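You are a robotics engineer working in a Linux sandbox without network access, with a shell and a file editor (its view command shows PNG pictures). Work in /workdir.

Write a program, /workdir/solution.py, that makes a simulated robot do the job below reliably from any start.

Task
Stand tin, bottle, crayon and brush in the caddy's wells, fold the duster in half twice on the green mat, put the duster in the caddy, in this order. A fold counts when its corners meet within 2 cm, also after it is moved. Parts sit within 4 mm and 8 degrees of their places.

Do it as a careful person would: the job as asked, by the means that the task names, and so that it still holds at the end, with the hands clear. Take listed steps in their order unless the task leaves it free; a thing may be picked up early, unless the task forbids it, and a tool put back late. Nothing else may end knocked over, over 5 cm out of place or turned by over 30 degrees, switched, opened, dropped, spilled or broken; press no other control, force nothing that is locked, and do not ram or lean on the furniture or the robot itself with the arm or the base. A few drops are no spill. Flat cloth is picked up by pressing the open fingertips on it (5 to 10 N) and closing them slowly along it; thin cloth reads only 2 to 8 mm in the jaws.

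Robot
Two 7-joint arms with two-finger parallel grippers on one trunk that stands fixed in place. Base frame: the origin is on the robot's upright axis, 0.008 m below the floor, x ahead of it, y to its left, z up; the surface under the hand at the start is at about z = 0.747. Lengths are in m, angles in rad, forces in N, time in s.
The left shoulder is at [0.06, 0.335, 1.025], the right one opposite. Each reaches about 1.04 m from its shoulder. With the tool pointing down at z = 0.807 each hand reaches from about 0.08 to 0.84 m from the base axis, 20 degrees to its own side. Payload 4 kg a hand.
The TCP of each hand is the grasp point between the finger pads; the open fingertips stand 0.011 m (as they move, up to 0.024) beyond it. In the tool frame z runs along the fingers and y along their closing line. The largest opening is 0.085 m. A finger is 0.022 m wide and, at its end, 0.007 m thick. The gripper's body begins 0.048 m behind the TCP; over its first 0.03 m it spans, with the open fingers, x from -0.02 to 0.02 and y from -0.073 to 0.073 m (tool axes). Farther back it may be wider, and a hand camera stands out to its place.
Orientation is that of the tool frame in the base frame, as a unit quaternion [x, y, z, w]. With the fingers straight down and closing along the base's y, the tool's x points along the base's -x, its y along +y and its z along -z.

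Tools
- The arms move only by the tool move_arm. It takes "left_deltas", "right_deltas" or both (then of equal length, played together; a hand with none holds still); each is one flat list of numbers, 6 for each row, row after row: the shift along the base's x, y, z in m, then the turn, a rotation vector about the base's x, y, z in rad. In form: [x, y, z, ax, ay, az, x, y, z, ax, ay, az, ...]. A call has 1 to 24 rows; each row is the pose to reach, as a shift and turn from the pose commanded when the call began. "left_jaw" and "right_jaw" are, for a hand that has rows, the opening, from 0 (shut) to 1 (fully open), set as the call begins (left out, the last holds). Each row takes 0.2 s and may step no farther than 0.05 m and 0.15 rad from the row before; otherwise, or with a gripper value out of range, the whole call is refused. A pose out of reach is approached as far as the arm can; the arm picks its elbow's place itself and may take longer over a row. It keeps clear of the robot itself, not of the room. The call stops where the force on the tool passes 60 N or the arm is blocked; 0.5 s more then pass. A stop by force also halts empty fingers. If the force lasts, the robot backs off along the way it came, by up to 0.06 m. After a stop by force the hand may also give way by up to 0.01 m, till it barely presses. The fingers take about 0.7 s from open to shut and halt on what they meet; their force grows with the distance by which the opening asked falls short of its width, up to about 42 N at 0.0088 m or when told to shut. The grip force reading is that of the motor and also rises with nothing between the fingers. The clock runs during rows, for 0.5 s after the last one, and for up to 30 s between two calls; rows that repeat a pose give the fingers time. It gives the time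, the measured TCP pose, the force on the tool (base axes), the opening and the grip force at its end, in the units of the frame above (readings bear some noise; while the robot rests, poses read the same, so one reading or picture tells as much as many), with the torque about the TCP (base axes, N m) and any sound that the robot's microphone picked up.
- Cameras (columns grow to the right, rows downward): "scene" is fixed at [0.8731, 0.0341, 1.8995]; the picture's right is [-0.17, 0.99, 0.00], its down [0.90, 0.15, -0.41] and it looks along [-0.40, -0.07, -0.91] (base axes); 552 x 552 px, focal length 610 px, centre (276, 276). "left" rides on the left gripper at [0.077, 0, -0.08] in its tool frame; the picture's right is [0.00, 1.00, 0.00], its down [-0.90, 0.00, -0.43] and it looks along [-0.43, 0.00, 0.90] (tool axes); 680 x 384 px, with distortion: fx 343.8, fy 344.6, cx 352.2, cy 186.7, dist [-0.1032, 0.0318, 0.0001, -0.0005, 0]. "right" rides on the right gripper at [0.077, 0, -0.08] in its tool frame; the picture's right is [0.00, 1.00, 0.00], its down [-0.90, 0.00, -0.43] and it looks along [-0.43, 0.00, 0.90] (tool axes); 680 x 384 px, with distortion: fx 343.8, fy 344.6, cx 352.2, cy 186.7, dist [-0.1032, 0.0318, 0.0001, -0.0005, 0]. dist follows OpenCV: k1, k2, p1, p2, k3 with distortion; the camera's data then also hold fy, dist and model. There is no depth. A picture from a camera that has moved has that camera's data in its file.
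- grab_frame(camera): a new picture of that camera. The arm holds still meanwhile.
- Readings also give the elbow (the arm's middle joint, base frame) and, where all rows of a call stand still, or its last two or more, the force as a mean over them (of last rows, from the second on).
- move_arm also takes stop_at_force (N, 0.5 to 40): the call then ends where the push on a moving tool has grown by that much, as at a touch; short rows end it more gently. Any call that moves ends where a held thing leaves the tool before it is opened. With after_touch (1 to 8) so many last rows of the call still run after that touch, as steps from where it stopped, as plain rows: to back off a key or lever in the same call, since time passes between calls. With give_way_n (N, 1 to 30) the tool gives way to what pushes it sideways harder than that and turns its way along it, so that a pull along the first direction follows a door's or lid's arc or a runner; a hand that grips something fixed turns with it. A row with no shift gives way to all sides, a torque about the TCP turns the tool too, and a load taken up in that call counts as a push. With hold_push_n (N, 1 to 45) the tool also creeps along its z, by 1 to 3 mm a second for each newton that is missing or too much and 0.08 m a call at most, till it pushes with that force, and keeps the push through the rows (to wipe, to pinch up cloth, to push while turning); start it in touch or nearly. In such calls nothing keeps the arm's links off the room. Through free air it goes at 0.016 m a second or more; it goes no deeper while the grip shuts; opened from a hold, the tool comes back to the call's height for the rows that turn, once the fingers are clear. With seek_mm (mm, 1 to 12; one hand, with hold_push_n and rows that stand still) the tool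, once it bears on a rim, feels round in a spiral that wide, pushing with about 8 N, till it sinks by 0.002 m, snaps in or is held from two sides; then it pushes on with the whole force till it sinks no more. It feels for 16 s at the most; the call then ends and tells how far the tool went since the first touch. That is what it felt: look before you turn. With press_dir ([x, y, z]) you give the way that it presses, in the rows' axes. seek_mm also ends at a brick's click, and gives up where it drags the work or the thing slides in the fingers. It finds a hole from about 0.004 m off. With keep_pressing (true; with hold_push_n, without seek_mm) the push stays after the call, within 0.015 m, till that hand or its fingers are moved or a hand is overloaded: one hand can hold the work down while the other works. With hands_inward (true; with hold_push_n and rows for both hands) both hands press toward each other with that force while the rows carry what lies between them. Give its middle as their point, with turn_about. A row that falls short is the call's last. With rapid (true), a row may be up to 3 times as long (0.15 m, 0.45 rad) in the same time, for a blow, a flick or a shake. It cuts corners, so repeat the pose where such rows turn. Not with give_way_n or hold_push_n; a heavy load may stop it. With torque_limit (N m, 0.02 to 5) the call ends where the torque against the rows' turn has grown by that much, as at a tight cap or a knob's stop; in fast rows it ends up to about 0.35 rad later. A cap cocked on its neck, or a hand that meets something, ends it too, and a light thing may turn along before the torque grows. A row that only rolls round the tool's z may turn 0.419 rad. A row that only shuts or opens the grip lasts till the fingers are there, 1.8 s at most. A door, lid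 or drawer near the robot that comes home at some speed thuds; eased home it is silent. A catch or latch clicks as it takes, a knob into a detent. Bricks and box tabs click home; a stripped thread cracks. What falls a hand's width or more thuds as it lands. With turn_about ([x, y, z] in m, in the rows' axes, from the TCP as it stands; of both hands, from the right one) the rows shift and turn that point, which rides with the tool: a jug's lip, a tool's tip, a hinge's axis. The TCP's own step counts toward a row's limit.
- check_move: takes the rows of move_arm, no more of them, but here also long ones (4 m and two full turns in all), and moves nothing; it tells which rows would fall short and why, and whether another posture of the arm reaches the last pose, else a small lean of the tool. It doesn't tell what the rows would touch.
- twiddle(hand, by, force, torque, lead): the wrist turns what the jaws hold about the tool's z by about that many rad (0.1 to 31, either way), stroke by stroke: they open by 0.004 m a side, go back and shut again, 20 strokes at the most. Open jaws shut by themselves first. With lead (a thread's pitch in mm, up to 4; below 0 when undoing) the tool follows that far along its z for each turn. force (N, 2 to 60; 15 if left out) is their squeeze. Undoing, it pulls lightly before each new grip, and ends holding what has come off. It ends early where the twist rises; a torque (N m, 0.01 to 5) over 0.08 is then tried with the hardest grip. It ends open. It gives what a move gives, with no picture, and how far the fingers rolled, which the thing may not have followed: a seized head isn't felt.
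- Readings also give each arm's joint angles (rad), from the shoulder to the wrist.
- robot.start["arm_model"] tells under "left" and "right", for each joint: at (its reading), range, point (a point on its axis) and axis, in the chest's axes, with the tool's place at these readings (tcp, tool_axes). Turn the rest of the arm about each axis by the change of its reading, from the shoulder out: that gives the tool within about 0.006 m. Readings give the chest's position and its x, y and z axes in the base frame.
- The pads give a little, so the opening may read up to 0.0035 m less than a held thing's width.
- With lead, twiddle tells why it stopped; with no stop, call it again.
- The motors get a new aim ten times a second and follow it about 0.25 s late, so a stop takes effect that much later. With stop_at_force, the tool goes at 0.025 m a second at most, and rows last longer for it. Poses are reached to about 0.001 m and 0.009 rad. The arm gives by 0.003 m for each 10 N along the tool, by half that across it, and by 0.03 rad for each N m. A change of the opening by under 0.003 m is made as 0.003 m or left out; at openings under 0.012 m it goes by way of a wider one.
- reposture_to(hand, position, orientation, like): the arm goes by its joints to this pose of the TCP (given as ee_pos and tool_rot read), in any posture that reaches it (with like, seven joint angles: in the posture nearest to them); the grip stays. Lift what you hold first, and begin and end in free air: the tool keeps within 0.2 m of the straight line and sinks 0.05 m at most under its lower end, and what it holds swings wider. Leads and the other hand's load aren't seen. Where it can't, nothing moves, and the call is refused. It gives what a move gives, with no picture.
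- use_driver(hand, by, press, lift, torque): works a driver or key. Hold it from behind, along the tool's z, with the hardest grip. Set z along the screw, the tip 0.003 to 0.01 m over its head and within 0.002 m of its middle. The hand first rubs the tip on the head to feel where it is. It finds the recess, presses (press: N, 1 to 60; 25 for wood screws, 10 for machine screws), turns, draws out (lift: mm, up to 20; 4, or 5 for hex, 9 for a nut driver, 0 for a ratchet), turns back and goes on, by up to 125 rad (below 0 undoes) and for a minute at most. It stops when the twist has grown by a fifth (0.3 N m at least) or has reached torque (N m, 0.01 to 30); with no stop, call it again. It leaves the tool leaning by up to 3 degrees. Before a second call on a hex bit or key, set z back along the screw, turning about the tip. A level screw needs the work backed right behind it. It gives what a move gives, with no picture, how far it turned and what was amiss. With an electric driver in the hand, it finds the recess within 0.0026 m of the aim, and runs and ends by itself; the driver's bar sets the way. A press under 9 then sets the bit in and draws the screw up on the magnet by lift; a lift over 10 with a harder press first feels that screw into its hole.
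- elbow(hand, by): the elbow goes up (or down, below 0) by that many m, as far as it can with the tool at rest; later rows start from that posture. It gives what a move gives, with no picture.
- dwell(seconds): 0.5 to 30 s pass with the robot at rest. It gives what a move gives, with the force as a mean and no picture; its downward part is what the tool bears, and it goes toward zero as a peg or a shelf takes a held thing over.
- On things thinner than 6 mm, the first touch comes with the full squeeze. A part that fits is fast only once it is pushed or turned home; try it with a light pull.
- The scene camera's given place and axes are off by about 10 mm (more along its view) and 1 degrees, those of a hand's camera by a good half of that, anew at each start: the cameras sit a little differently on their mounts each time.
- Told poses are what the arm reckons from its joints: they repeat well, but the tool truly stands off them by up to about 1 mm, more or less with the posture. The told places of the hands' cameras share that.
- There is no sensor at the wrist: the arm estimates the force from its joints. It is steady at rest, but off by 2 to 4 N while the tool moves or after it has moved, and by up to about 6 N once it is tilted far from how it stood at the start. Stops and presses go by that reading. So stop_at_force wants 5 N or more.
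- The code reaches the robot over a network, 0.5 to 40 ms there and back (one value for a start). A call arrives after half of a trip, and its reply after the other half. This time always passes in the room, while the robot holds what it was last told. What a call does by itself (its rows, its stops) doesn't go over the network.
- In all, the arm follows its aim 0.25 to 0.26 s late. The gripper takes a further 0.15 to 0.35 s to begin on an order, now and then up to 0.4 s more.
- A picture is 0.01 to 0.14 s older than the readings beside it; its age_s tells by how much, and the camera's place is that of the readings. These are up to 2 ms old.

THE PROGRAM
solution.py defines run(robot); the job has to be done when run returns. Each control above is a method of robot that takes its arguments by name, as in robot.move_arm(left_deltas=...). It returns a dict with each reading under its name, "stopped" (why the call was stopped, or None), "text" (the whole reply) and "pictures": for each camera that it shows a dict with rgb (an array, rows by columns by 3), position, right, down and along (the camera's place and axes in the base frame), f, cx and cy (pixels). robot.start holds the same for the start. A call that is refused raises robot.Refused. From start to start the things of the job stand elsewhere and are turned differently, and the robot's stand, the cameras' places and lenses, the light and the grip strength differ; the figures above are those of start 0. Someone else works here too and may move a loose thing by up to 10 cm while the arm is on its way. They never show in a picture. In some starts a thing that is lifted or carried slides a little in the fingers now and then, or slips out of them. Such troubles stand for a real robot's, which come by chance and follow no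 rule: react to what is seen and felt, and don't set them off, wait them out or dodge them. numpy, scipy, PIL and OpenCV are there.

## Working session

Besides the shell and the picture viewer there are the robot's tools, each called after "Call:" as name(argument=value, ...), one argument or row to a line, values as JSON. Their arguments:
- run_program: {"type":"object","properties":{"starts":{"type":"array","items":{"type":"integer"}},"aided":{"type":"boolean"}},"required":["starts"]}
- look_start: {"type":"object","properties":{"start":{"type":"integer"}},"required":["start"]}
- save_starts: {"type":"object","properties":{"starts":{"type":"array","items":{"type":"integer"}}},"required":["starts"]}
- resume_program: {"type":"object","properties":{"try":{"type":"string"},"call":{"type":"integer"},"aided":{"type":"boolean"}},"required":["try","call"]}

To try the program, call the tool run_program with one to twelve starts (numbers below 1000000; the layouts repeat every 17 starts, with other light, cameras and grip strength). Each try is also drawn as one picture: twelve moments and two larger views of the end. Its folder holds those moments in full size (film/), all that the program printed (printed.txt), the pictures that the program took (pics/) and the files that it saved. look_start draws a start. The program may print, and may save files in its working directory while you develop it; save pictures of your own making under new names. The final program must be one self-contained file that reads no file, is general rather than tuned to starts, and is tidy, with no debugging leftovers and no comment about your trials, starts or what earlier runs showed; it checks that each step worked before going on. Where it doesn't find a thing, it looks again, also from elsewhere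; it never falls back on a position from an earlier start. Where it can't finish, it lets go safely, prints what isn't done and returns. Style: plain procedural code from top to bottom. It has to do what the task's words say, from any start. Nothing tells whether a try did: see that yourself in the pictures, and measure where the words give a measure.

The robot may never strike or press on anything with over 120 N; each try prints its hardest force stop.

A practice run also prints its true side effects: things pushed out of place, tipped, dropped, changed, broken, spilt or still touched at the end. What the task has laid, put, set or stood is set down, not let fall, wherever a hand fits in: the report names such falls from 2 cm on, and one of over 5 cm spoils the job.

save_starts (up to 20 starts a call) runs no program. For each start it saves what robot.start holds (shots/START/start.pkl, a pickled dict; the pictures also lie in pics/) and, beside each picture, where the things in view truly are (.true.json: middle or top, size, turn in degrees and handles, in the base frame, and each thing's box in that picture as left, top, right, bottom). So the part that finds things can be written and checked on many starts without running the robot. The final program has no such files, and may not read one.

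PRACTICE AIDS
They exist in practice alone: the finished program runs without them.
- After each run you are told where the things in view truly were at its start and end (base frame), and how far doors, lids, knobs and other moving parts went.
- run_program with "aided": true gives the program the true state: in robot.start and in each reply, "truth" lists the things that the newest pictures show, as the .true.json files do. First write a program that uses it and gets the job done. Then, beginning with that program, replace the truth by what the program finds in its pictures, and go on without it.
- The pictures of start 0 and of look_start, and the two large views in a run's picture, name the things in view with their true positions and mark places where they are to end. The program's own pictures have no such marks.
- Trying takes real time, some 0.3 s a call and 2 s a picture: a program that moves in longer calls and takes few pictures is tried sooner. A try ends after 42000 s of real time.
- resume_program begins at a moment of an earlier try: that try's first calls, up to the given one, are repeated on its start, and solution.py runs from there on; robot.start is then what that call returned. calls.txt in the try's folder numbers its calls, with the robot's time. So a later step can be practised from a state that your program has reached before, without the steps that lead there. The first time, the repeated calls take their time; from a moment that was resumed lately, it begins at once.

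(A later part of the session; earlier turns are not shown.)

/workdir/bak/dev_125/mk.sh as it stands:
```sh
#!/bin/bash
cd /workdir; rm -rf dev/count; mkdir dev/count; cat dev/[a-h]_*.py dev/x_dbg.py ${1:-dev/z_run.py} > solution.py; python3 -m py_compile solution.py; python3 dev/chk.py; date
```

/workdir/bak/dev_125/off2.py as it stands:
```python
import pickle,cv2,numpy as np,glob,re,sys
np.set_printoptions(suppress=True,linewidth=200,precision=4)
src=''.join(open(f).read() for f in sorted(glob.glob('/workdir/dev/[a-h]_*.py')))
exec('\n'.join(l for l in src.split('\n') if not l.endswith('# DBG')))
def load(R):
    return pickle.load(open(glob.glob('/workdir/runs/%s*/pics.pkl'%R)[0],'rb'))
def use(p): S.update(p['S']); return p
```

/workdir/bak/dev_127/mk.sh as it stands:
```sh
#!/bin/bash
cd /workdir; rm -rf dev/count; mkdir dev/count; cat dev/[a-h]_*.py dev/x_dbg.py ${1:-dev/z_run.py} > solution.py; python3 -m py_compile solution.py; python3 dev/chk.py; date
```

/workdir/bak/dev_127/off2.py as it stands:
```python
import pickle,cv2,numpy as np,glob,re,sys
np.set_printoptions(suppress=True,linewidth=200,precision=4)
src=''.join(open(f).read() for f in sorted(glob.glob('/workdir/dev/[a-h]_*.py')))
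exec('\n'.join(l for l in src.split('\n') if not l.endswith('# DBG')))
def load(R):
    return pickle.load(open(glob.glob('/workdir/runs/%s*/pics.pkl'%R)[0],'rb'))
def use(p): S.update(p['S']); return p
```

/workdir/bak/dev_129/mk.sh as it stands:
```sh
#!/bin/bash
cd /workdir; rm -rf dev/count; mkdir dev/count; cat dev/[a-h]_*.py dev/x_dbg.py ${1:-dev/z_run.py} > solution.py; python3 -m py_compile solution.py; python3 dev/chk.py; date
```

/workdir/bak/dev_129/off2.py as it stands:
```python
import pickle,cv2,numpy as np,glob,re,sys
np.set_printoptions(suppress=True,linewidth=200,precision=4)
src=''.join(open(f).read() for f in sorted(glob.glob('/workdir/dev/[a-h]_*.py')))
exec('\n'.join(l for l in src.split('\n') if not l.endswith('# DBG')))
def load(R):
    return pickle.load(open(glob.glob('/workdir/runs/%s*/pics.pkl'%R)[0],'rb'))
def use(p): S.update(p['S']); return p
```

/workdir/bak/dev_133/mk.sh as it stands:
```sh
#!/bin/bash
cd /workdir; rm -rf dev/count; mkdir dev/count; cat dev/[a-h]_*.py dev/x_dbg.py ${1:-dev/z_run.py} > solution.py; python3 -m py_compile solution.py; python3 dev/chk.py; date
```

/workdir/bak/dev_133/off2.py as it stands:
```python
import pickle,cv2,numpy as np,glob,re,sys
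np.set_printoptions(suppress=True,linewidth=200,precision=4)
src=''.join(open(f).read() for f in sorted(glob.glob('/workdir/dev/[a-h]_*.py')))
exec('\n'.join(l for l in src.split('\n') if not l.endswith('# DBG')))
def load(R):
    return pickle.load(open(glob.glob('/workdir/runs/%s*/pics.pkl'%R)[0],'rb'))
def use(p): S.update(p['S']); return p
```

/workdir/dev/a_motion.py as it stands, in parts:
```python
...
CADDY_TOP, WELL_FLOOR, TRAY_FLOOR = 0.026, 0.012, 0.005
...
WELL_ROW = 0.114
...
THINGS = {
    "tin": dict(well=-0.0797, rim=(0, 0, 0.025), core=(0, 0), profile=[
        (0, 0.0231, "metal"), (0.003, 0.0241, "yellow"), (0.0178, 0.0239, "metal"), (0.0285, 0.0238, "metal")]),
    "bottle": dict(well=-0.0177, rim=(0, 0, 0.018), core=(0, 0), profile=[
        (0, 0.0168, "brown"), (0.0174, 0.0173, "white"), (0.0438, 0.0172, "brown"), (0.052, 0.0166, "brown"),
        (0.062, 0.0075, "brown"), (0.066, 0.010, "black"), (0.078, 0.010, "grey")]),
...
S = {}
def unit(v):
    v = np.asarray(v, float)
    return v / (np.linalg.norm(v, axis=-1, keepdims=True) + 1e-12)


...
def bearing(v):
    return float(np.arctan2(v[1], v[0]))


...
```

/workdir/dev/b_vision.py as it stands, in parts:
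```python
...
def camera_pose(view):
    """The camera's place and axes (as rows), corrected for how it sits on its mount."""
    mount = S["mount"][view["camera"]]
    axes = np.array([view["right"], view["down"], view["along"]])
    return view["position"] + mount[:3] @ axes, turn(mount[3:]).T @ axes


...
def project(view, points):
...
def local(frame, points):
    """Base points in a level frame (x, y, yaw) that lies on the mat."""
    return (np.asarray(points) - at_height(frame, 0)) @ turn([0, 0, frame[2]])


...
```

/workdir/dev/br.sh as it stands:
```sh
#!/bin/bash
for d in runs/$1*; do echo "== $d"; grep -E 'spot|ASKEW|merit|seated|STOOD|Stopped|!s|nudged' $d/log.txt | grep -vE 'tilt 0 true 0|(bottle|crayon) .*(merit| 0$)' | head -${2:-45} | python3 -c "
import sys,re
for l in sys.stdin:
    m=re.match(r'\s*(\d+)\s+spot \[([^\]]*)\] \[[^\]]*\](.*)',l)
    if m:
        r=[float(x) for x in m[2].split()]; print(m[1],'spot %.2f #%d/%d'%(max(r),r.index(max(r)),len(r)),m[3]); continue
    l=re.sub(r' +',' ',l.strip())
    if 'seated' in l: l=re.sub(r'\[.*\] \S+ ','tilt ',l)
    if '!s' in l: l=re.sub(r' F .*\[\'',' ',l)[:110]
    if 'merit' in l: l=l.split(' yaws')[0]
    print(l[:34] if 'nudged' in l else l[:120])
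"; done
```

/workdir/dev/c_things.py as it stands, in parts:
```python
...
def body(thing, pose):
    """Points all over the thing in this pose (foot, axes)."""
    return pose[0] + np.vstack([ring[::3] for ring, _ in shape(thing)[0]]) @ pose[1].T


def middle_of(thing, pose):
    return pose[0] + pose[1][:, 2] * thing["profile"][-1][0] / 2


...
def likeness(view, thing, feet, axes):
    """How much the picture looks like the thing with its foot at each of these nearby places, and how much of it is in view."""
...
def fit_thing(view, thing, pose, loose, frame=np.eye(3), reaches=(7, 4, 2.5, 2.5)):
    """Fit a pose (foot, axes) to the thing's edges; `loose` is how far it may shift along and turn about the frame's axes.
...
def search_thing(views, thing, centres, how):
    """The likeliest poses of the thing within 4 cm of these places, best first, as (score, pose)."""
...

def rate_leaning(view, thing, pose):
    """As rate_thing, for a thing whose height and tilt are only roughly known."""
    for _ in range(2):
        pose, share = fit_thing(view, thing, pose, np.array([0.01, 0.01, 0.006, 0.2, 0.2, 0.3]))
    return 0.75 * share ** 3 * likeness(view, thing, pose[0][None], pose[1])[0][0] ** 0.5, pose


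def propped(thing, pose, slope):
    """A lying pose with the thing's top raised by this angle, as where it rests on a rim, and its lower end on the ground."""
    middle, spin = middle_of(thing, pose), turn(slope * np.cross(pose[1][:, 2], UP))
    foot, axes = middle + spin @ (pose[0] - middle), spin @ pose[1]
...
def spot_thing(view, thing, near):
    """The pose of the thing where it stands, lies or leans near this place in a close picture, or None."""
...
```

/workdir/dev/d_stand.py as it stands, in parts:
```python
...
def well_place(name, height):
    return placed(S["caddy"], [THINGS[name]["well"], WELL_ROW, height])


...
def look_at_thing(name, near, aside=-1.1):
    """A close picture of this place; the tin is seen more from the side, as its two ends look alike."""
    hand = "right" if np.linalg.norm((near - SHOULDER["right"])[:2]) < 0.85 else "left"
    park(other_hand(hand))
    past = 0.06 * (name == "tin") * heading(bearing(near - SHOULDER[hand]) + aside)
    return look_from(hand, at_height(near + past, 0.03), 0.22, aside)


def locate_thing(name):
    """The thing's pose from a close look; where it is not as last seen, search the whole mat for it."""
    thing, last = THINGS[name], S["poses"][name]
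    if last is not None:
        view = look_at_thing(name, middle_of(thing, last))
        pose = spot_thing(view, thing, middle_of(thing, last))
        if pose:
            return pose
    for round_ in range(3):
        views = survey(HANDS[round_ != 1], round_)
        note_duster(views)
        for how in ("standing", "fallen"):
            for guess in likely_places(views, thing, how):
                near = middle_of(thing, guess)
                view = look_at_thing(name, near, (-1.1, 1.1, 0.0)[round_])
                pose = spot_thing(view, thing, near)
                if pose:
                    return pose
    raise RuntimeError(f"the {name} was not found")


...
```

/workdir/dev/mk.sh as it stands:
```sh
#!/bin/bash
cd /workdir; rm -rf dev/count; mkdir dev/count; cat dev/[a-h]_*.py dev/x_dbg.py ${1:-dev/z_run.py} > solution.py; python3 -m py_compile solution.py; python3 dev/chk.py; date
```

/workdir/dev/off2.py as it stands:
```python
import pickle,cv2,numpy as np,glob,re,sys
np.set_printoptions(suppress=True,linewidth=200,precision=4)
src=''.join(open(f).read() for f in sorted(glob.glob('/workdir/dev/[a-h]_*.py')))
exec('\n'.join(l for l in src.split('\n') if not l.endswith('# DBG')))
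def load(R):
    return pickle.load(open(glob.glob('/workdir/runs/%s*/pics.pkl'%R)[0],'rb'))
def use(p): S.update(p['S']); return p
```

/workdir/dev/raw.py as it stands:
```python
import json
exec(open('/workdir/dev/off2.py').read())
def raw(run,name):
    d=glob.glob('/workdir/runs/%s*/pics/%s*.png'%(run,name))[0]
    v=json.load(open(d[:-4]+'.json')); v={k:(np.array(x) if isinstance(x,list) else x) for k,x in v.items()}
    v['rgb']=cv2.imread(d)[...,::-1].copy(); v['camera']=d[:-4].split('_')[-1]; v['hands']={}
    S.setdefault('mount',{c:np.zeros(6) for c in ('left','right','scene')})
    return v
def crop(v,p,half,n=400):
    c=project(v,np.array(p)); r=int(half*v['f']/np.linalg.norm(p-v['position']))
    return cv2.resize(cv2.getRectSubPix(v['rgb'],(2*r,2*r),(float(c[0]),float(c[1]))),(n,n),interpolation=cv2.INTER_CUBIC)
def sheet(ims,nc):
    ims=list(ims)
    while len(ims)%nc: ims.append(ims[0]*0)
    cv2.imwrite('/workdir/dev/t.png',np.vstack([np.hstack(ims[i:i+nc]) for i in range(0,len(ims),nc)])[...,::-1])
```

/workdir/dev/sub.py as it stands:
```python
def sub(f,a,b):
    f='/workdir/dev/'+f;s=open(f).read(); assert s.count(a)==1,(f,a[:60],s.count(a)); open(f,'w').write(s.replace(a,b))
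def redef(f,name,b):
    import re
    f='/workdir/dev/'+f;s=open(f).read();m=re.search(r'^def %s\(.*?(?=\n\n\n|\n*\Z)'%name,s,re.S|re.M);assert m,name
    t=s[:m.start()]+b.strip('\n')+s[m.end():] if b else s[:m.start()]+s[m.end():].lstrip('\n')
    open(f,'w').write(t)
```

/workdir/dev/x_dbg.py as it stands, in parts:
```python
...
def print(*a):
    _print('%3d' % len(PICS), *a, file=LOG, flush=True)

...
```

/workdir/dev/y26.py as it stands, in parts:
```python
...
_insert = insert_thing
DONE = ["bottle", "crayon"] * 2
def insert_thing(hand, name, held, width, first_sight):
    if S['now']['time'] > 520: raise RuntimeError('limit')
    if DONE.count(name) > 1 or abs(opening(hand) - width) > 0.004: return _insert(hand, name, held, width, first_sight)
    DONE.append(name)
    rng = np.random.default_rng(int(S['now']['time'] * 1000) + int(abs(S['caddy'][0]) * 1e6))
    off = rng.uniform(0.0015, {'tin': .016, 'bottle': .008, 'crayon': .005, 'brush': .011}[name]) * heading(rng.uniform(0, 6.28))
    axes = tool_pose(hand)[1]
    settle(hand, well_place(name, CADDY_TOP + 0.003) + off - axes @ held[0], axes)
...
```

```bash
cd /workdir; cat > /tmp/a.py <<'E'
exec(open('dev/raw.py').read())
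ims=[]
for R in ('146_start260','146_start266','146_start263','146_start267','146_start261'):
    P=load(R); seen=set()
    for i,p in enumerate(P):
        t=[t for t in p['truth'] or [] if t['name']=='wax tin' and 'centre' in t]
        if t and 'look_at_thing' in p['tag'] and 12<t[0]['tilt']<40:
            use(p); t=t[0]; key=(round(t['yaw']/10),)
            if key in seen: continue
            seen.add(key)
            print(R,i+1,t, (1000*(np.array(t['centre'])-well_place('tin',0))).round(1))
            ims.append(crop(p,np.array(t['centre']),0.05,300))
sheet(ims[:12],4)
E
python3 /tmp/a.py | cut -c1-330
```

```text
146_start260 20 {'name': 'wax tin', 'centre': [0.827, -0.292, 0.775], 'size': [0.048, 0.048, 0.029], 'yaw': 131.0, 'tilt': 21, 'foot_top_z': [0.749, 0.801]} [ 4.   4.3 34.4]
146_start260 33 {'name': 'wax tin', 'centre': [0.815, -0.292, 0.776], 'size': [0.048, 0.048, 0.029], 'yaw': -106.0, 'tilt': 24, 'foot_top_z': [0.752, 0.799]} [-7.9  4.5 35.4]
146_start266 20 {'name': 'wax tin', 'centre': [0.822, -0.118, 0.777], 'size': [0.048, 0.048, 0.029], 'yaw': -22.0, 'tilt': 21, 'foot_top_z': [0.751, 0.803]} [ 0.7  5.3 33.5]
146_start263 20 {'name': 'wax tin', 'centre': [0.638, -0.152, 0.768], 'size': [0.048, 0.048, 0.029], 'yaw': -138.0, 'tilt': 25, 'foot_top_z': [0.74, 0.795]} [-11.1   0.4  35.2]
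146_start263 34 {'name': 'wax tin', 'centre': [0.643, -0.151, 0.767], 'size': [0.048, 0.048, 0.029], 'yaw': -134.0, 'tilt': 21, 'foot_top_z': [0.741, 0.793]} [-5.8  1.6 34.2]
146_start267 24 {'name': 'wax tin', 'centre': [0.586, -0.216, 0.773], 'size': [0.048, 0.048, 0.029], 'yaw': 45.0, 'tilt': 20, 'foot_top_z': [0.748, 0.798]} [ 2.5 -3.6 33.2]
146_start267 30 {'name': 'wax tin', 'centre': [0.577, -0.214, 0.774], 'size': [0.048, 0.048, 0.029], 'yaw': 118.0, 'tilt': 23, 'foot_top_z': [0.748, 0.8]} [-6.7 -1.4 34.2]
146_start261 25 {'name': 'wax tin', 'centre': [0.68, -0.324, 0.78], 'size': [0.048, 0.048, 0.029], 'yaw': -129.0, 'tilt': 32, 'foot_top_z': [0.753, 0.808]} [ 0.9 -2.  35.9]
```

View /workdir/dev/t.png

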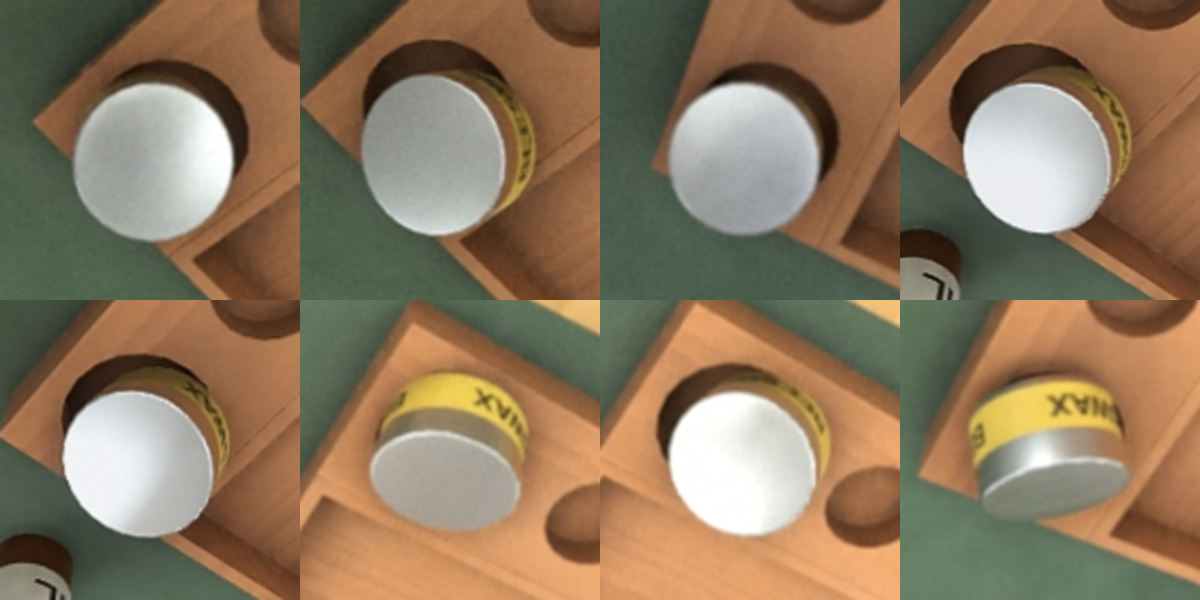

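```bash
cd /workdir; cat > /tmp/a.py <<'E'
exec(open('dev/raw.py').read())
import os
NM={'wax tin':'tin','buffing brush':'brush','oil bottle':'bottle','filler crayon':'crayon'}
cases=[]
for d in sorted(glob.glob('runs/14[456]_*')):
    R=os.path.basename(d)
    if not os.path.exists(d+'/pics.pkl'): continue
    P=load(R); seen={}
    for i,p in enumerate(P):
        for t in p['truth'] or []:
            if t['name'] in NM and 'centre' in t and 'look_at_thing' in p['tag'] and 8<t['tilt']<70:
                use(p); name=NM[t['name']]
                if np.linalg.norm(project(p,np.array(t['centre']))-[352,187])>170: continue
                key=(name,round(t['yaw']/10),)
                seen[key]=seen.get(key,0)+1
                if seen[key]>2: continue
                cases.append((R,i+1,name,p,t))
    del P
pickle.dump(cases,open('/tmp/lean.pkl','wb')); print(len(cases))
E
python3 /tmp/a.py; cat > /tmp/b.py <<'E'
exec(open('dev/raw.py').read())
old=rate_leaning
def new(view, thing, pose):
    caught = np.linalg.norm(local(S["caddy"], middle_of(thing, pose))[:2] - [thing["well"], WELL_ROW]) < 0.02
    for _ in range(3):
        if caught:
            ray = middle_of(thing, pose) - camera_pose(view)[0]
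            pose = pose[0] + ray * (S["table"] + WELL_FLOOR - body(thing, pose)[:, 2].min()) / ray[2], pose[1]
        pose, share = fit_thing(view, thing, pose, np.array([0.01, 0.01, 0.0003 if caught else 0.006, 0.2, 0.2, 0.3]))
    return 0.75 * share ** 3 * likeness(view, thing, pose[0][None], pose[1])[0][0] ** 0.5, pose
for R,i,name,p,t in pickle.load(open('/tmp/lean.pkl','rb')):
    use(p); thing=THINGS[name]; c=np.array(t['centre']); out=''
    ps=search_thing([p], thing, [c], "leaning")[:8]
    for f in (old,new):
        r,pose=max((f(p,thing,q) for _,q in ps),key=lambda x:x[0])
        out+=' | %.2f %s t%d d%d low %d'%(r,(1000*(middle_of(thing,pose)-c)).round().astype(int),np.degrees(np.arccos(pose[1][2,2])),np.degrees(bearing(pose[1][:,2])),1000*(body(thing,pose)[:,2].min()-S['table']))
    print(R[:3],R[-3:],i,name,t['tilt'],(1000*(c-well_place(name,0))).round().astype(int),out,flush=True)
E
python3 /tmp/b.py
```

```text
30
145 260 26 tin 18 [ 2  1 33]  | 0.28 [-2 -2  3] t18 d161 low 15 | 0.38 [-1  0  0] t18 d161 low 11
145 261 26 tin 22 [ 2  6 34]  | 0.67 [-2 -2  6] t36 d-66 low 15 | 0.75 [0 2 3] t39 d-83 low 11
145 261 29 tin 22 [ 2  6 34]  | 0.72 [ 4  2 -2] t32 d-130 low 8 | 0.72 [3 0 2] t31 d-132 low 11
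145 266 20 tin 24 [ 5 -8 35]  | 0.58 [ 0  1 -1] t22 d109 low 11 | 0.60 [ 0  1 -1] t22 d110 low 11
145 266 21 tin 21 [ 3 -5 34]  | 0.61 [ 0  2 -1] t19 d110 low 11 | 0.61 [ 0  2 -1] t19 d110 low 11
145 267 25 tin 20 [ 3  1 33]  | 0.54 [-1  0 -1] t19 d-175 low 11 | 0.58 [-1  0  0] t18 d-175 low 12
145 267 48 crayon 35 [15  2 48]  | 0.48 [ 1 -1  2] t35 d5 low 18 | 0.50 [ 0  1 -4] t36 d7 low 12
145 267 51 crayon 35 [15  2 48]  | 0.47 [ 0  1 -1] t35 d5 low 15 | 0.44 [-1  1 -4] t35 d7 low 12
145 269 20 tin 21 [-1 -4 33]  | 0.46 [ 0  1 -1] t19 d78 low 11 | 0.46 [1 0 0] t19 d78 low 11
146 260 20 tin 21 [ 4  4 34]  | 0.73 [-2  4 -4] t25 d-92 low 7 | 0.65 [-2  3  2] t35 d-90 low 11
146 260 23 tin 20 [ 3  1 33]  | 0.50 [-3  2  0] t29 d-70 low 10 | 0.66 [-3  2  2] t33 d-75 low 11
146 260 33 tin 24 [-8  4 35]  | 0.42 [ 0  0 -1] t24 d-17 low 11 | 0.45 [3 1 0] t28 d-93 low 12
146 260 37 tin 24 [-7  3 35]  | 0.45 [ 0 -6  9] t25 d-60 low 21 | 0.52 [3 3 1] t34 d-95 low 12
146 261 25 tin 32 [ 1 -2 36]  | 0.50 [ 2 -2  3] t33 d131 low 14 | 0.55 [ 1 -1  1] t33 d131 low 12
146 261 47 brush 19 [ 3  0 35]  | 0.49 [0 0 0] t20 d168 low 11 | 0.49 [ 0 -1  0] t20 d168 low 11
146 263 20 tin 25 [-11   0  35]  | 0.61 [ 4 -2  8] t40 d-50 low 17 | 0.60 [1 1 3] t40 d-49 low 11
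146 263 24 tin 25 [-11   1  35]  | 0.60 [3 0 6] t41 d-48 low 15 | 0.67 [1 2 3] t41 d-49 low 11
146 263 34 tin 21 [-6  2 34]  | 0.58 [ 4 -1  7] t37 d-59 low 15 | 0.66 [0 2 4] t41 d-46 low 11
146 263 39 tin 20 [-3  1 33]  | 0.67 [4 0 6] t37 d-59 low 13 | 0.65 [1 0 5] t41 d-45 low 12
146 263 60 brush 20 [ 3  0 35]  | 0.45 [ 1 -1 -1] t20 d173 low 10 | 0.45 [ 1 -1  0] t20 d173 low 11
146 263 65 brush 19 [-3  1 35]  | 0.55 [ 0  0 -2] t17 d12 low 10 | 0.55 [ 0  0 -1] t17 d11 low 11
146 266 20 tin 21 [ 1  5 34]  | 0.72 [-2  3  1] t35 d-68 low 9 | 0.72 [1 1 2] t28 d-85 low 12
146 266 23 tin 21 [ 1  5 34]  | 0.72 [1 1 2] t27 d-80 low 12 | 0.72 [1 2 1] t28 d-82 low 11
146 267 24 tin 20 [ 3 -4 33]  | 0.58 [-1  1 -1] t19 d92 low 11 | 0.55 [-1  0  0] t19 d92 low 11
146 267 30 tin 23 [-7 -1 34]  | 0.42 [4 1 7] t32 d-57 low 16 | 0.70 [-1  3  3] t38 d-43 low 12
146 267 34 tin 23 [-7 -2 34]  | 0.32 [ 6 -8 15] t27 d-34 low 25 | 0.59 [2 2 3] t36 d-60 low 12
146 267 79 brush 18 [ 0 -1 35]  | 0.39 [ 5 -3 15] t18 d92 low 27 | 0.36 [ 0 -1  0] t20 d88 low 12
146 267 83 brush 18 [ 0 -1 35]  | 0.38 [ 6 -3 16] t18 d90 low 28 | 0.56 [ 1 -1  2] t20 d103 low 14
146 269 39 brush 37 [ 4 -3 32]  | 0.46 [-1  1 -2] t42 d-13 low 11 | 0.46 [-1  1 -1] t42 d-13 low 11
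146 269 43 brush 37 [ 4 -2 32]  | 0.45 [-1  2 -3] t42 d-15 low 10 | 0.49 [-1  1 -2] t42 d-12 low 11
```

```bash
cd /workdir; cat > /tmp/p.py <<'E'
import sys; sys.path.insert(0,'/workdir/dev')
from sub import *
redef('c_things.py','rate_leaning','''def rate_leaning(view, thing, pose):
    """As rate_thing, for a thing whose height and tilt are only roughly known; in its own well it bears on the floor."""
    caught = np.linalg.norm(local(S["caddy"], middle_of(thing, pose))[:2] - [thing["well"], WELL_ROW]) < 0.02
    for _ in range(2 + caught):
        ray = middle_of(thing, pose) - camera_pose(view)[0]
        sink = caught * (S["table"] + WELL_FLOOR - body(thing, pose)[:, 2].min())
        loose = np.array([0.01, 0.01, 0.0003 if caught else 0.006, 0.2, 0.2, 0.3])
        pose, share = fit_thing(view, thing, (pose[0] + ray * sink / ray[2], pose[1]), loose)
    return 0.75 * share ** 3 * likeness(view, thing, pose[0][None], pose[1])[0][0] ** 0.5, pose
''')
sub('d_stand.py','''    """The thing's pose from a close look; where it is not as last seen, search the whole mat for it."""
    thing, last = THINGS[name], S["poses"][name]
    if last is not None:
        view = look_at_thing(name, middle_of(thing, last))
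        pose = spot_thing(view, thing, middle_of(thing, last))
        if pose:
''','''    """The thing's pose from a close look; where it is not as last seen, search the whole mat for it.

    A lean toward the camera can't be judged well, so it is looked at from the other side."""
    thing, last = THINGS[name], S["poses"][name]
    if last is not None:
        near = middle_of(thing, last)
        view = look_at_thing(name, near)
        pose = spot_thing(view, thing, near)
        if pose and 0.5 < pose[1][2, 2] < 0.98 and pose[1][:, 2] @ unit(camera_pose(view)[0] - pose[0]) > 0.88:
            pose = spot_thing(look_at_thing(name, near, 1.8), thing, near) or pose
        if pose:
''')
sub('y26.py','''DONE = ["bottle", "crayon"] * 2''','''DONE = ["bottle", "crayon"] * 2
_stand = stand_thing
def stand_thing(name):
    if name == "tin": _stand(name)
_locate = locate_thing
def locate_thing(name):
    if S['now']['time'] > 330: raise RuntimeError('limit')
    return _locate(name)''')
E
python3 /tmp/p.py; dev/mk.sh dev/y26.py; sed -n 100,150p dev/h_fold.py
```

```text
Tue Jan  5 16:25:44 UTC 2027
    if not (travel("left", *way_in[0], JAW) and move(speed=0.07, wait=1, left=way_in[1:])):
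        return None
    corner = corner_of("left", corner, along, out)
    if corner is None:
        return None
    spot = corner - 0.012 * along - 0.015 * out
    grip = go("left", *scoop_pose(spot, along, out), speed=0.04, wait=1) and corner_on_pad("left", out)
    S['oc']('traced %s' % mm(grip or 0), "left")  # DBG
    if grip:
        scoop_jaws("left", spot, along, out, 0.0)
    return grip if holds_cloth("left", TWO_LAYERS) else None


def fold_again(sight, crease):
    """Take the left end of the halved duster by its crease and its loose corners, and turn that half over onto the other.

    Tells whether the hands held it all the way."""
    way = np.cross(UP, crease)
    closed, loose, target = [farthest(sight["line"], unit(out)) for out in (crease - way, -crease - way, way - crease)]
    oc = watcher(target, way)  # DBG
    S['oc'] = oc  # DBG

    def axes(hand, angle):
        if hand == "left":
            return turn((0.6 * np.cos(angle) + 0.15) * np.cross(way, UP)) @ tool_axes(bearing(-crease))
        return turn(0.65 * np.cross(UP, crease)) @ tool_axes(bearing(-way) - angle)

    def turn_over(marks):
        goals = {"left": target - (np.clip(grip[0], 0.012, 0.021) - 0.008) * way + grip[1] * crease,
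                 "right": target - 0.017 * way + (SIDE / 2 - 0.023) * crease}
        return move(speed=0.08, wait=1, **{hand: [
            reaching_pose(hand, starts[hand] + part * (goals[hand] - starts[hand]), height, axes(hand, angle))
            for part, height, angle in marks] for hand in HANDS}) and all(map(holds_cloth, HANDS))

    travel("left", *scoop_pose(closed - 0.14 * way - 0.08 * crease, -crease, -way, 0.15))
    if not trace_crease(closed, -way, crease):
        return False
    starts = {"right": fingertips("right") + 0.01 * way - 0.02 * crease}
    go("right", *reaching_pose("right", starts["right"], 0.065, axes("right", 0.3)), speed=0.05, wait=1)
    grip = trace_hem(starts["right"] - 0.018 * crease, loose, -crease, -way)
    if not grip:
        return False
    oc('closed', 'left')  # DBG
    starts["left"] = fingertips("left")
    if not turn_over([(0.15, 0.045, 1.0), (0.35, 0.085, 1.4), (0.55, 0.095, 1.9), (0.75, 0.07, 2.4), (0.88, 0.04, 2.8)]):
        return False
    target = corner_of("left", target, way, -crease)
    oc('aim %s' % target, 'left')  # DBG
    if target is None or not turn_over([(1.0, 0.005, 3.14)]):
        return False
    oc('down', 'left')  # DBG
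```

Call:
run_program(
  starts=[260,263,266,267,261],
  aided=true,
)

```text
start 260: the program ran to its end; ended at 116 s after 57 calls; force stops 0; side effects: none; picture: runs/147_start260/film.png
truly, at the start (base frame, m): caddy middle [0.691, -0.337, 0.754], turned -108.0 degrees; wax tin middle [0.711, -0.089, 0.756], turned 138.0 degrees; oil bottle middle [0.523, -0.134, 0.781], turned 33.0 degrees; filler crayon middle [0.466, -0.216, 0.774], turned 11.0 degrees; buffing brush middle [0.465, -0.054, 0.758], turned -159.0 degrees; duster middle [0.574, 0.148, 0.759], its own corners [[0.695, 0.167, 0.745], [0.602, 0.155, 0.742], [0.468, 0.046, 0.742], [0.599, 0.199, 0.742]], 25% lying open; green mat top [0.73, -0.123, 0.741], turned 88.0 degrees; caddy top [0.659, -0.327, 0.746], turned 72.0 degrees; scrap tray middle [0.535, 0.375, 0.752], turned -92.0 degrees; cherry insert middle [0.518, 0.519, 0.778], turned -92.0 degrees; cherry insert middle [0.568, 0.517, 0.778], turned -92.0 degrees
truly, at the end (base frame, m): caddy middle [0.691, -0.337, 0.754], turned -108.0 degrees; wax tin middle [0.826, -0.296, 0.768], turned 133.0 degrees; oil bottle middle [0.523, -0.134, 0.781], turned 33.0 degrees; filler crayon middle [0.466, -0.216, 0.774], turned 11.0 degrees; buffing brush middle [0.465, -0.054, 0.758], turned -159.0 degrees; duster middle [0.574, 0.148, 0.759], its own corners [[0.695, 0.167, 0.745], [0.602, 0.155, 0.742], [0.468, 0.046, 0.742], [0.599, 0.199, 0.742]], 25% lying open; green mat top [0.73, -0.123, 0.741], turned 88.0 degrees; caddy top [0.659, -0.327, 0.746], turned 72.0 degrees; long divider middle [0.518, -0.685, 0.757], turned -92.0 degrees; scrap tray middle [0.535, 0.375, 0.752], turned -92.0 degrees

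start 263: the program ran to its end; ended at 117 s after 59 calls; force stops 0; side effects: none; picture: runs/147_start263/film.png
truly, at the start (base frame, m): caddy middle [0.536, -0.235, 0.746], turned -89.0 degrees; wax tin middle [0.401, -0.064, 0.747], turned -117.0 degrees; oil bottle middle [0.626, -0.057, 0.772], turned -116.0 degrees; filler crayon middle [0.646, 0.094, 0.766], turned -62.0 degrees; buffing brush middle [0.727, -0.075, 0.749], turned 85.0 degrees; duster middle [0.57, 0.241, 0.752], its own corners [[0.655, 0.319, 0.734], [0.579, 0.268, 0.733], [0.515, 0.105, 0.733], [0.53, 0.306, 0.733]], 26% lying open; green mat top [0.682, 0.086, 0.733], turned 93.0 degrees; caddy top [0.503, -0.235, 0.738], turned 91.0 degrees; drawer pull middle [0.442, -0.471, 0.754], turned -87.0 degrees; short divider middle [0.641, -0.432, 0.748], turned -87.0 degrees; long divider middle [0.518, -0.492, 0.748], turned -87.0 degrees; short divider middle [0.643, -0.474, 0.748], turned -87.0 degrees; drawer pull middle [0.445, -0.531, 0.754], turned -87.0 degrees; drawer side middle [0.645, -0.516, 0.761], turned -87.0 degrees; scrap tray middle [0.445, 0.566, 0.744], turned -87.0 degrees
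truly, at the end (base frame, m): caddy middle [0.536, -0.235, 0.746], turned -89.0 degrees; wax tin middle [0.65, -0.154, 0.759], turned -139.0 degrees; oil bottle middle [0.626, -0.057, 0.772], turned -116.0 degrees; filler crayon middle [0.646, 0.094, 0.766], turned -62.0 degrees; buffing brush middle [0.727, -0.075, 0.749], turned 85.0 degrees; duster middle [0.57, 0.241, 0.752], its own corners [[0.655, 0.319, 0.734], [0.579, 0.268, 0.733], [0.515, 0.105, 0.733], [0.53, 0.306, 0.733]], 26% lying open; green mat top [0.682, 0.086, 0.733], turned 93.0 degrees; caddy top [0.503, -0.235, 0.738], turned 91.0 degrees; drawer pull middle [0.445, -0.531, 0.754], turned -87.0 degrees; drawer pull middle [0.442, -0.471, 0.754], turned -87.0 degrees; scrap tray middle [0.445, 0.566, 0.744], turned -87.0 degrees; drawer end middle [0.434, -0.741, 0.761], turned -87.0 degrees; long divider middle [0.518, -0.492, 0.748], turned -87.0 degrees; drawer face middle [0.497, -0.738, 0.758], turned -87.0 degrees

start 266: the program ran to its end; ended at 323 s after 163 calls; force stops 0; side effects: none; picture: runs/147_start266/film.png
truly, at the start (base frame, m): caddy middle [0.739, -0.236, 0.756], turned -71.0 degrees; wax tin middle [0.421, 0.064, 0.758], turned 0.0 degrees; oil bottle middle [0.43, -0.052, 0.783], turned 67.0 degrees; filler crayon middle [0.477, -0.167, 0.776], turned 15.0 degrees; buffing brush middle [0.591, -0.015, 0.76], turned 123.0 degrees; duster middle [0.468, 0.251, 0.763], its own corners [[0.587, 0.304, 0.746], [0.49, 0.256, 0.744], [0.387, 0.123, 0.744], [0.452, 0.325, 0.744]], 28% lying open; green mat top [0.702, 0.046, 0.743], turned 99.0 degrees; caddy top [0.708, -0.247, 0.748], turned 109.0 degrees
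truly, at the end (base frame, m): caddy middle [0.739, -0.236, 0.756], turned -71.0 degrees; wax tin middle [0.824, -0.125, 0.77], turned -26.0 degrees; oil bottle middle [0.43, -0.052, 0.783], turned 67.0 degrees; filler crayon middle [0.477, -0.167, 0.776], turned 15.0 degrees; buffing brush middle [0.591, -0.015, 0.76], turned 123.0 degrees; duster middle [0.468, 0.251, 0.763], its own corners [[0.587, 0.304, 0.746], [0.49, 0.256, 0.744], [0.387, 0.123, 0.744], [0.452, 0.325, 0.744]], 28% lying open; green mat top [0.702, 0.046, 0.743], turned 99.0 degrees; caddy top [0.708, -0.247, 0.748], turned 109.0 degrees; cherry insert middle [0.316, 0.625, 0.781], turned -81.0 degrees; cherry insert middle [0.365, 0.633, 0.781], turned -81.0 degrees; cherry insert middle [0.414, 0.641, 0.781], turned -81.0 degrees; cherry insert middle [0.464, 0.649, 0.781], turned -81.0 degrees; scrap tray middle [0.411, 0.495, 0.754], turned -81.0 degrees; shelf unit middle [0.552, 0.655, 0.791], turned -81.0 degrees; long divider middle [0.606, -0.547, 0.759], turned -81.0 degrees; wall cabinet carcass middle [0.395, 0.903, 0.85], turned -81.0 degrees

start 267: the program ran to its end; ended at 172 s after 88 calls; force stops 0; side effects: none; picture: runs/147_start267/film.png
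truly, at the start (base frame, m): caddy middle [0.495, -0.105, 0.753], turned -176.0 degrees; wax tin middle [0.352, 0.119, 0.754], turned 85.0 degrees; oil bottle middle [0.624, 0.196, 0.779], turned 50.0 degrees; filler crayon middle [0.407, 0.155, 0.773], turned 40.0 degrees; buffing brush middle [0.576, 0.114, 0.756], turned -164.0 degrees; duster middle [0.473, 0.398, 0.761], its own corners [[0.573, 0.458, 0.74], [0.492, 0.406, 0.74], [0.38, 0.27, 0.74], [0.473, 0.454, 0.74]], 27% lying open; green mat top [0.607, 0.163, 0.74], turned 98.0 degrees; caddy top [0.493, -0.072, 0.745], turned 4.0 degrees; short divider middle [0.619, -0.356, 0.755], turned -82.0 degrees; short divider middle [0.625, -0.398, 0.755], turned -82.0 degrees; drawer pull middle [0.425, -0.415, 0.761], turned -82.0 degrees; long divider middle [0.503, -0.429, 0.755], turned -82.0 degrees; drawer side middle [0.631, -0.44, 0.768], turned -82.0 degrees; scrap tray middle [0.323, 0.616, 0.751], turned -82.0 degrees; drawer side middle [0.638, -0.485, 0.768], turned -82.0 degrees
truly, at the end (base frame, m): caddy middle [0.495, -0.105, 0.753], turned -176.0 degrees; wax tin middle [0.582, -0.214, 0.766], turned 20.0 degrees; oil bottle middle [0.624, 0.196, 0.779], turned 50.0 degrees; filler crayon middle [0.407, 0.155, 0.773], turned 40.0 degrees; buffing brush middle [0.576, 0.114, 0.756], turned -164.0 degrees; duster middle [0.473, 0.398, 0.761], its own corners [[0.573, 0.458, 0.74], [0.492, 0.406, 0.74], [0.38, 0.27, 0.74], [0.473, 0.454, 0.74]], 27% lying open; green mat top [0.607, 0.163, 0.74], turned 98.0 degrees; caddy top [0.493, -0.072, 0.745], turned 4.0 degrees; scrap tray middle [0.323, 0.616, 0.751], turned -82.0 degrees; drawer pull middle [0.425, -0.415, 0.761], turned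 -82.0 degrees; shelf unit middle [0.466, 0.773, 0.788], turned -82.0 degrees; long divider middle [0.503, -0.429, 0.755], turned -82.0 degrees

start 261: the program ran to its end; ended at 153 s after 82 calls; force stops 0; side effects: none; picture: runs/147_start261/film.png
truly, at the start (base frame, m): caddy middle [0.56, -0.394, 0.757], turned -94.0 degrees; wax tin middle [0.687, -0.182, 0.758], turned 175.0 degrees; oil bottle middle [0.567, -0.223, 0.783], turned -139.0 degrees; filler crayon middle [0.671, -0.087, 0.777], turned -92.0 degrees; buffing brush middle [0.472, -0.118, 0.76], turned -67.0 degrees; duster middle [0.602, 0.101, 0.765], its own corners [[0.708, 0.139, 0.747], [0.63, 0.099, 0.744], [0.484, 0.029, 0.744], [0.631, 0.167, 0.744]], 24% lying open; green mat top [0.725, -0.088, 0.744], turned 87.0 degrees; caddy top [0.527, -0.392, 0.749], turned 86.0 degrees; drawer pull middle [0.436, -0.62, 0.765], turned -93.0 degrees; scrap tray middle [0.532, 0.412, 0.755], turned -93.0 degrees; short divider middle [0.637, -0.599, 0.759], turned -93.0 degrees; long divider middle [0.51, -0.649, 0.759], turned -93.0 degrees; short divider middle [0.635, -0.641, 0.759], turned -93.0 degrees
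truly, at the end (base frame, m): caddy middle [0.56, -0.394, 0.757], turned -94.0 degrees; wax tin middle [0.677, -0.32, 0.77], turned -134.0 degrees; oil bottle middle [0.567, -0.223, 0.783], turned -139.0 degrees; filler crayon middle [0.671, -0.087, 0.777], turned -92.0 degrees; buffing brush middle [0.472, -0.118, 0.76], turned -67.0 degrees; duster middle [0.602, 0.101, 0.765], its own corners [[0.708, 0.139, 0.747], [0.63, 0.099, 0.744], [0.484, 0.029, 0.744], [0.631, 0.167, 0.744]], 24% lying open; green mat top [0.725, -0.088, 0.744], turned 87.0 degrees; caddy top [0.527, -0.392, 0.749], turned 86.0 degrees; drawer pull middle [0.436, -0.62, 0.765], turned -93.0 degrees; drawer pull middle [0.433, -0.68, 0.765], turned -93.0 degrees; cherry insert middle [0.515, 0.555, 0.781], turned -93.0 degrees; long divider middle [0.51, -0.649, 0.759], turned -93.0 degrees; scrap tray middle [0.532, 0.412, 0.755], turned -93.0 degrees
```

```bash
cd /workdir; dev/br.sh 147 70 | grep -v "seated?"; cat dev/y24.py; cat dev/rp.py; diff dev/h_fold.py bak/dev_137/h_fold.py
```

```text
== runs/147_start260
14 tin 79.7 right True merit 7.7 lean 0.3
17 ASKEW tin [ 3 -2 -741]
18 seated by touch True 0
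18 STOOD 111.8
== runs/147_start261
14 tin 80.9 right True merit 8.0 lean 0.0
17 ASKEW tin [ 8 -4 -744]
20 spot 0.48 #17/20  err [-1  1 -1] tilt 21 true 22
20 tin 114.3 right True merit 7.74 lean 0.15
23 ASKEW tin [ -4 -3 -744]
24 seated by touch True 0
24 STOOD 149.1
== runs/147_start263
14 tin 78.4 right True merit 8.0 lean 0.0
17 ASKEW tin [ 2 2 -733]
18 seated by touch True 0
18 STOOD 113.2
== runs/147_start266
14 tin 81.4 right True merit 7.7 lean 0.3
17 ASKEW tin [ -7 -1 -744]
19 seated by touch True 8
20 spot 0.73 #23/25  err [1 2 2] tilt 30 true 21
21 spot 0.64 #22/23  err [-1  0  0] tilt 20 true 21
21 nudged [ 0.45 -0.89 -0. ] 148.5
21 nudged [ 0.45 -0.89 -0. ] 153.2
23 seated by touch True 8
24 spot 0.71 #24/25  err [-1  2  3] tilt 35 true 20
25 spot 0.61 #8/10  err [-1  0  0] tilt 19 true 20
25 nudged [ 0.09 -1. -0. ] 188.7 r
25 nudged [ 0.09 -1. -0. ] 193.2 r
27 seated by touch True 8
28 spot 0.72 #19/25  err [1 1 2] tilt 25 true 19
29 spot 0.59 #9/10  err [0 0 0] tilt 18 true 19
29 nudged [-0.05 -1. -0. ] 230.1 r
29 nudged [-0.05 -1. -0. ] 234.8 r
32 spot 0.71 #18/25  err [-1  2  4] tilt 34 true 19
33 spot 0.58 #8/9  err [0 0 0] tilt 18 true 19
33 nudged [-0.06 -1. -0. ] 265.0 r
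33 nudged [-0.06 -1. -0. ] 269.6 r
36 spot 0.49 #23/25  err [1 3 3] tilt 28 true 18
37 spot 0.55 #5/9  err [-1  1  0] tilt 17 true 18
37 nudged [-0.17 -0.99 -0. ] 300.7
37 nudged [-0.17 -0.99 -0. ] 305.2
38 seated by touch True 0
38 STOOD 317.7
== runs/147_start267
14 tin 86.1 right True merit 8.0 lean 0.0
17 ASKEW tin [ 3 -3 -740]
18 seated by touch True 11
19 spot 0.43 #17/23  err [0 2 4] tilt 39 true 19
20 spot 0.36 #20/22  err [ 0  0 -1] tilt 19 true 19
20 tin 132.8 right True merit 7.69 lean 0.0
23 ASKEW tin [ -9 -6 -740]
24 seated by touch True 0
24 STOOD 168.4


def run(robot):
    import glob
    t = robot.start['time']
    f = min(glob.glob('/workdir/dev/st/*.pkl'), key=lambda f: abs(int(f.split('/')[-1][:-4]) - t))
    S.clear(); S.update(pickle.load(open(f, 'rb'))); S.update(robot=robot, now=robot.start)
    real = robot.move_arm
    class R:
        def __getattr__(self, k): return getattr(robot, k)
        def move_arm(self, **k):
            if S['now']['time'] > t + 200: raise RuntimeError('limit')
            return real(**k)
    S['robot'] = R()
    try:
        if t < 150:
            S['poses']['bottle'] = (np.array([0.6, -0.1, S['table']]), np.eye(3)); stand_thing('bottle')
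        elif t < 300:
            stand_thing('brush')
        else:
            centre = at_height(workplace([0.56, 0.19, 0], 0.075), 0); crease = -heading(bearing(centre + [0.2, 0, 0]))
            sight = read_duster([look("left")], centre, 0.36)
            _, crease, size = bounds(sight, crease)
            print('FOLD1', size.round(3), gaps())
            if fold_again(sight, crease):
                sight = see_duster(sight["line"].mean(0)); size = bounds(sight, crease)[2]
                print('FOLD2', size.round(3), gaps(), 'fill %.3f' % (sight["area"] / size.prod()), is_square(sight))
    except Exception:
        import traceback; traceback.print_exc(file=LOG)
    print('END', S['now']['time'] - t); save()
import sys,pickle
for a in sys.argv[1:]:
    R,n=a.split(':'); n=int(n)
    P=pickle.load(open('/workdir/runs/%s/pics.pkl'%R,'rb'))[n-1]
    l=[l for l in open('/workdir/runs/%s/calls.txt'%R) if 'grab_frame' in l]
    N=len(pickle.load(open('/workdir/runs/%s/pics.pkl'%R,'rb')))
    pickle.dump(dict(S=P['S'],t=P['t'],p=P['hands']['left'][0]),open('/workdir/dev/rp/%s_%d.pkl'%(R,n),'wb'))
    print(R,n,P['t'],l[n-1+len(l)-N].strip()[:50])
129c129
<                  "right": target - 0.017 * way + (SIDE / 2 - 0.023) * crease}
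---
>                  "right": target - 0.017 * way + (SIDE / 2 - 0.028) * crease}
286c286
<     for attempt in range(20):
---
>     for attempt in range(8):
```

```bash
cd /workdir; cp -r dev bak/dev_147; ls dev/st; grep -E "FOLD|laid|down" runs/137_start247/log.txt | cut -c1-200 | head; sed -n 274p runs/137_start247/calls.txt | cut -c1-100; dev/mk.sh dev/y24.py
```

```text
132.pkl
187.pkl
255.pkl
410.pkl
497.pkl
855.pkl
274 497.0 s move_arm
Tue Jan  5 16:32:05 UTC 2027grep: runs/137_start247/log.txt: No such file or directory
```

Call:
resume_program(
  try="137_start247",
  call=274,
  aided=true,
)

```text
start 247: the program ran to its end; ended at 520 s after 16 calls; force stops 0; side effects: none; picture: runs/148_start247/film.png
truly, at the start (base frame, m): caddy middle [0.65, -0.247, 0.751], turned -83.0 degrees; wax tin middle [0.73, 0.034, 0.753], turned 69.0 degrees; oil bottle middle [0.419, -0.089, 0.778], turned -35.0 degrees; filler crayon middle [0.628, -0.038, 0.771], turned 32.0 degrees; buffing brush middle [0.438, 0.008, 0.755], turned 139.0 degrees; duster middle [0.494, 0.223, 0.754], its own corners [[0.59, 0.293, 0.739], [0.486, 0.231, 0.739], [0.417, 0.109, 0.739], [0.555, 0.178, 0.739]], 26% lying open; green mat top [0.693, 0.015, 0.738], turned 104.0 degrees; caddy top [0.618, -0.251, 0.743], turned 97.0 degrees
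truly, at the end (base frame, m): caddy middle [0.65, -0.247, 0.751], turned -83.0 degrees; wax tin middle [0.754, -0.153, 0.765], turned 49.0 degrees; oil bottle middle [0.761, -0.214, 0.79], turned -11.0 degrees; filler crayon middle [0.767, -0.266, 0.783], turned 69.0 degrees; buffing brush middle [0.775, -0.323, 0.767], turned -173.0 degrees; duster middle [0.561, 0.209, 0.741], its own corners [[0.621, 0.045, 0.74], [0.626, 0.051, 0.739], [0.634, 0.367, 0.739], [0.636, 0.354, 0.74]], 49% lying open; green mat top [0.693, 0.015, 0.738], turned 104.0 degrees; caddy top [0.618, -0.251, 0.743], turned 97.0 degrees; scrap tray middle [0.362, 0.435, 0.749], turned -76.0 degrees; shelf unit middle [0.489, 0.607, 0.786], turned -76.0 degrees
```

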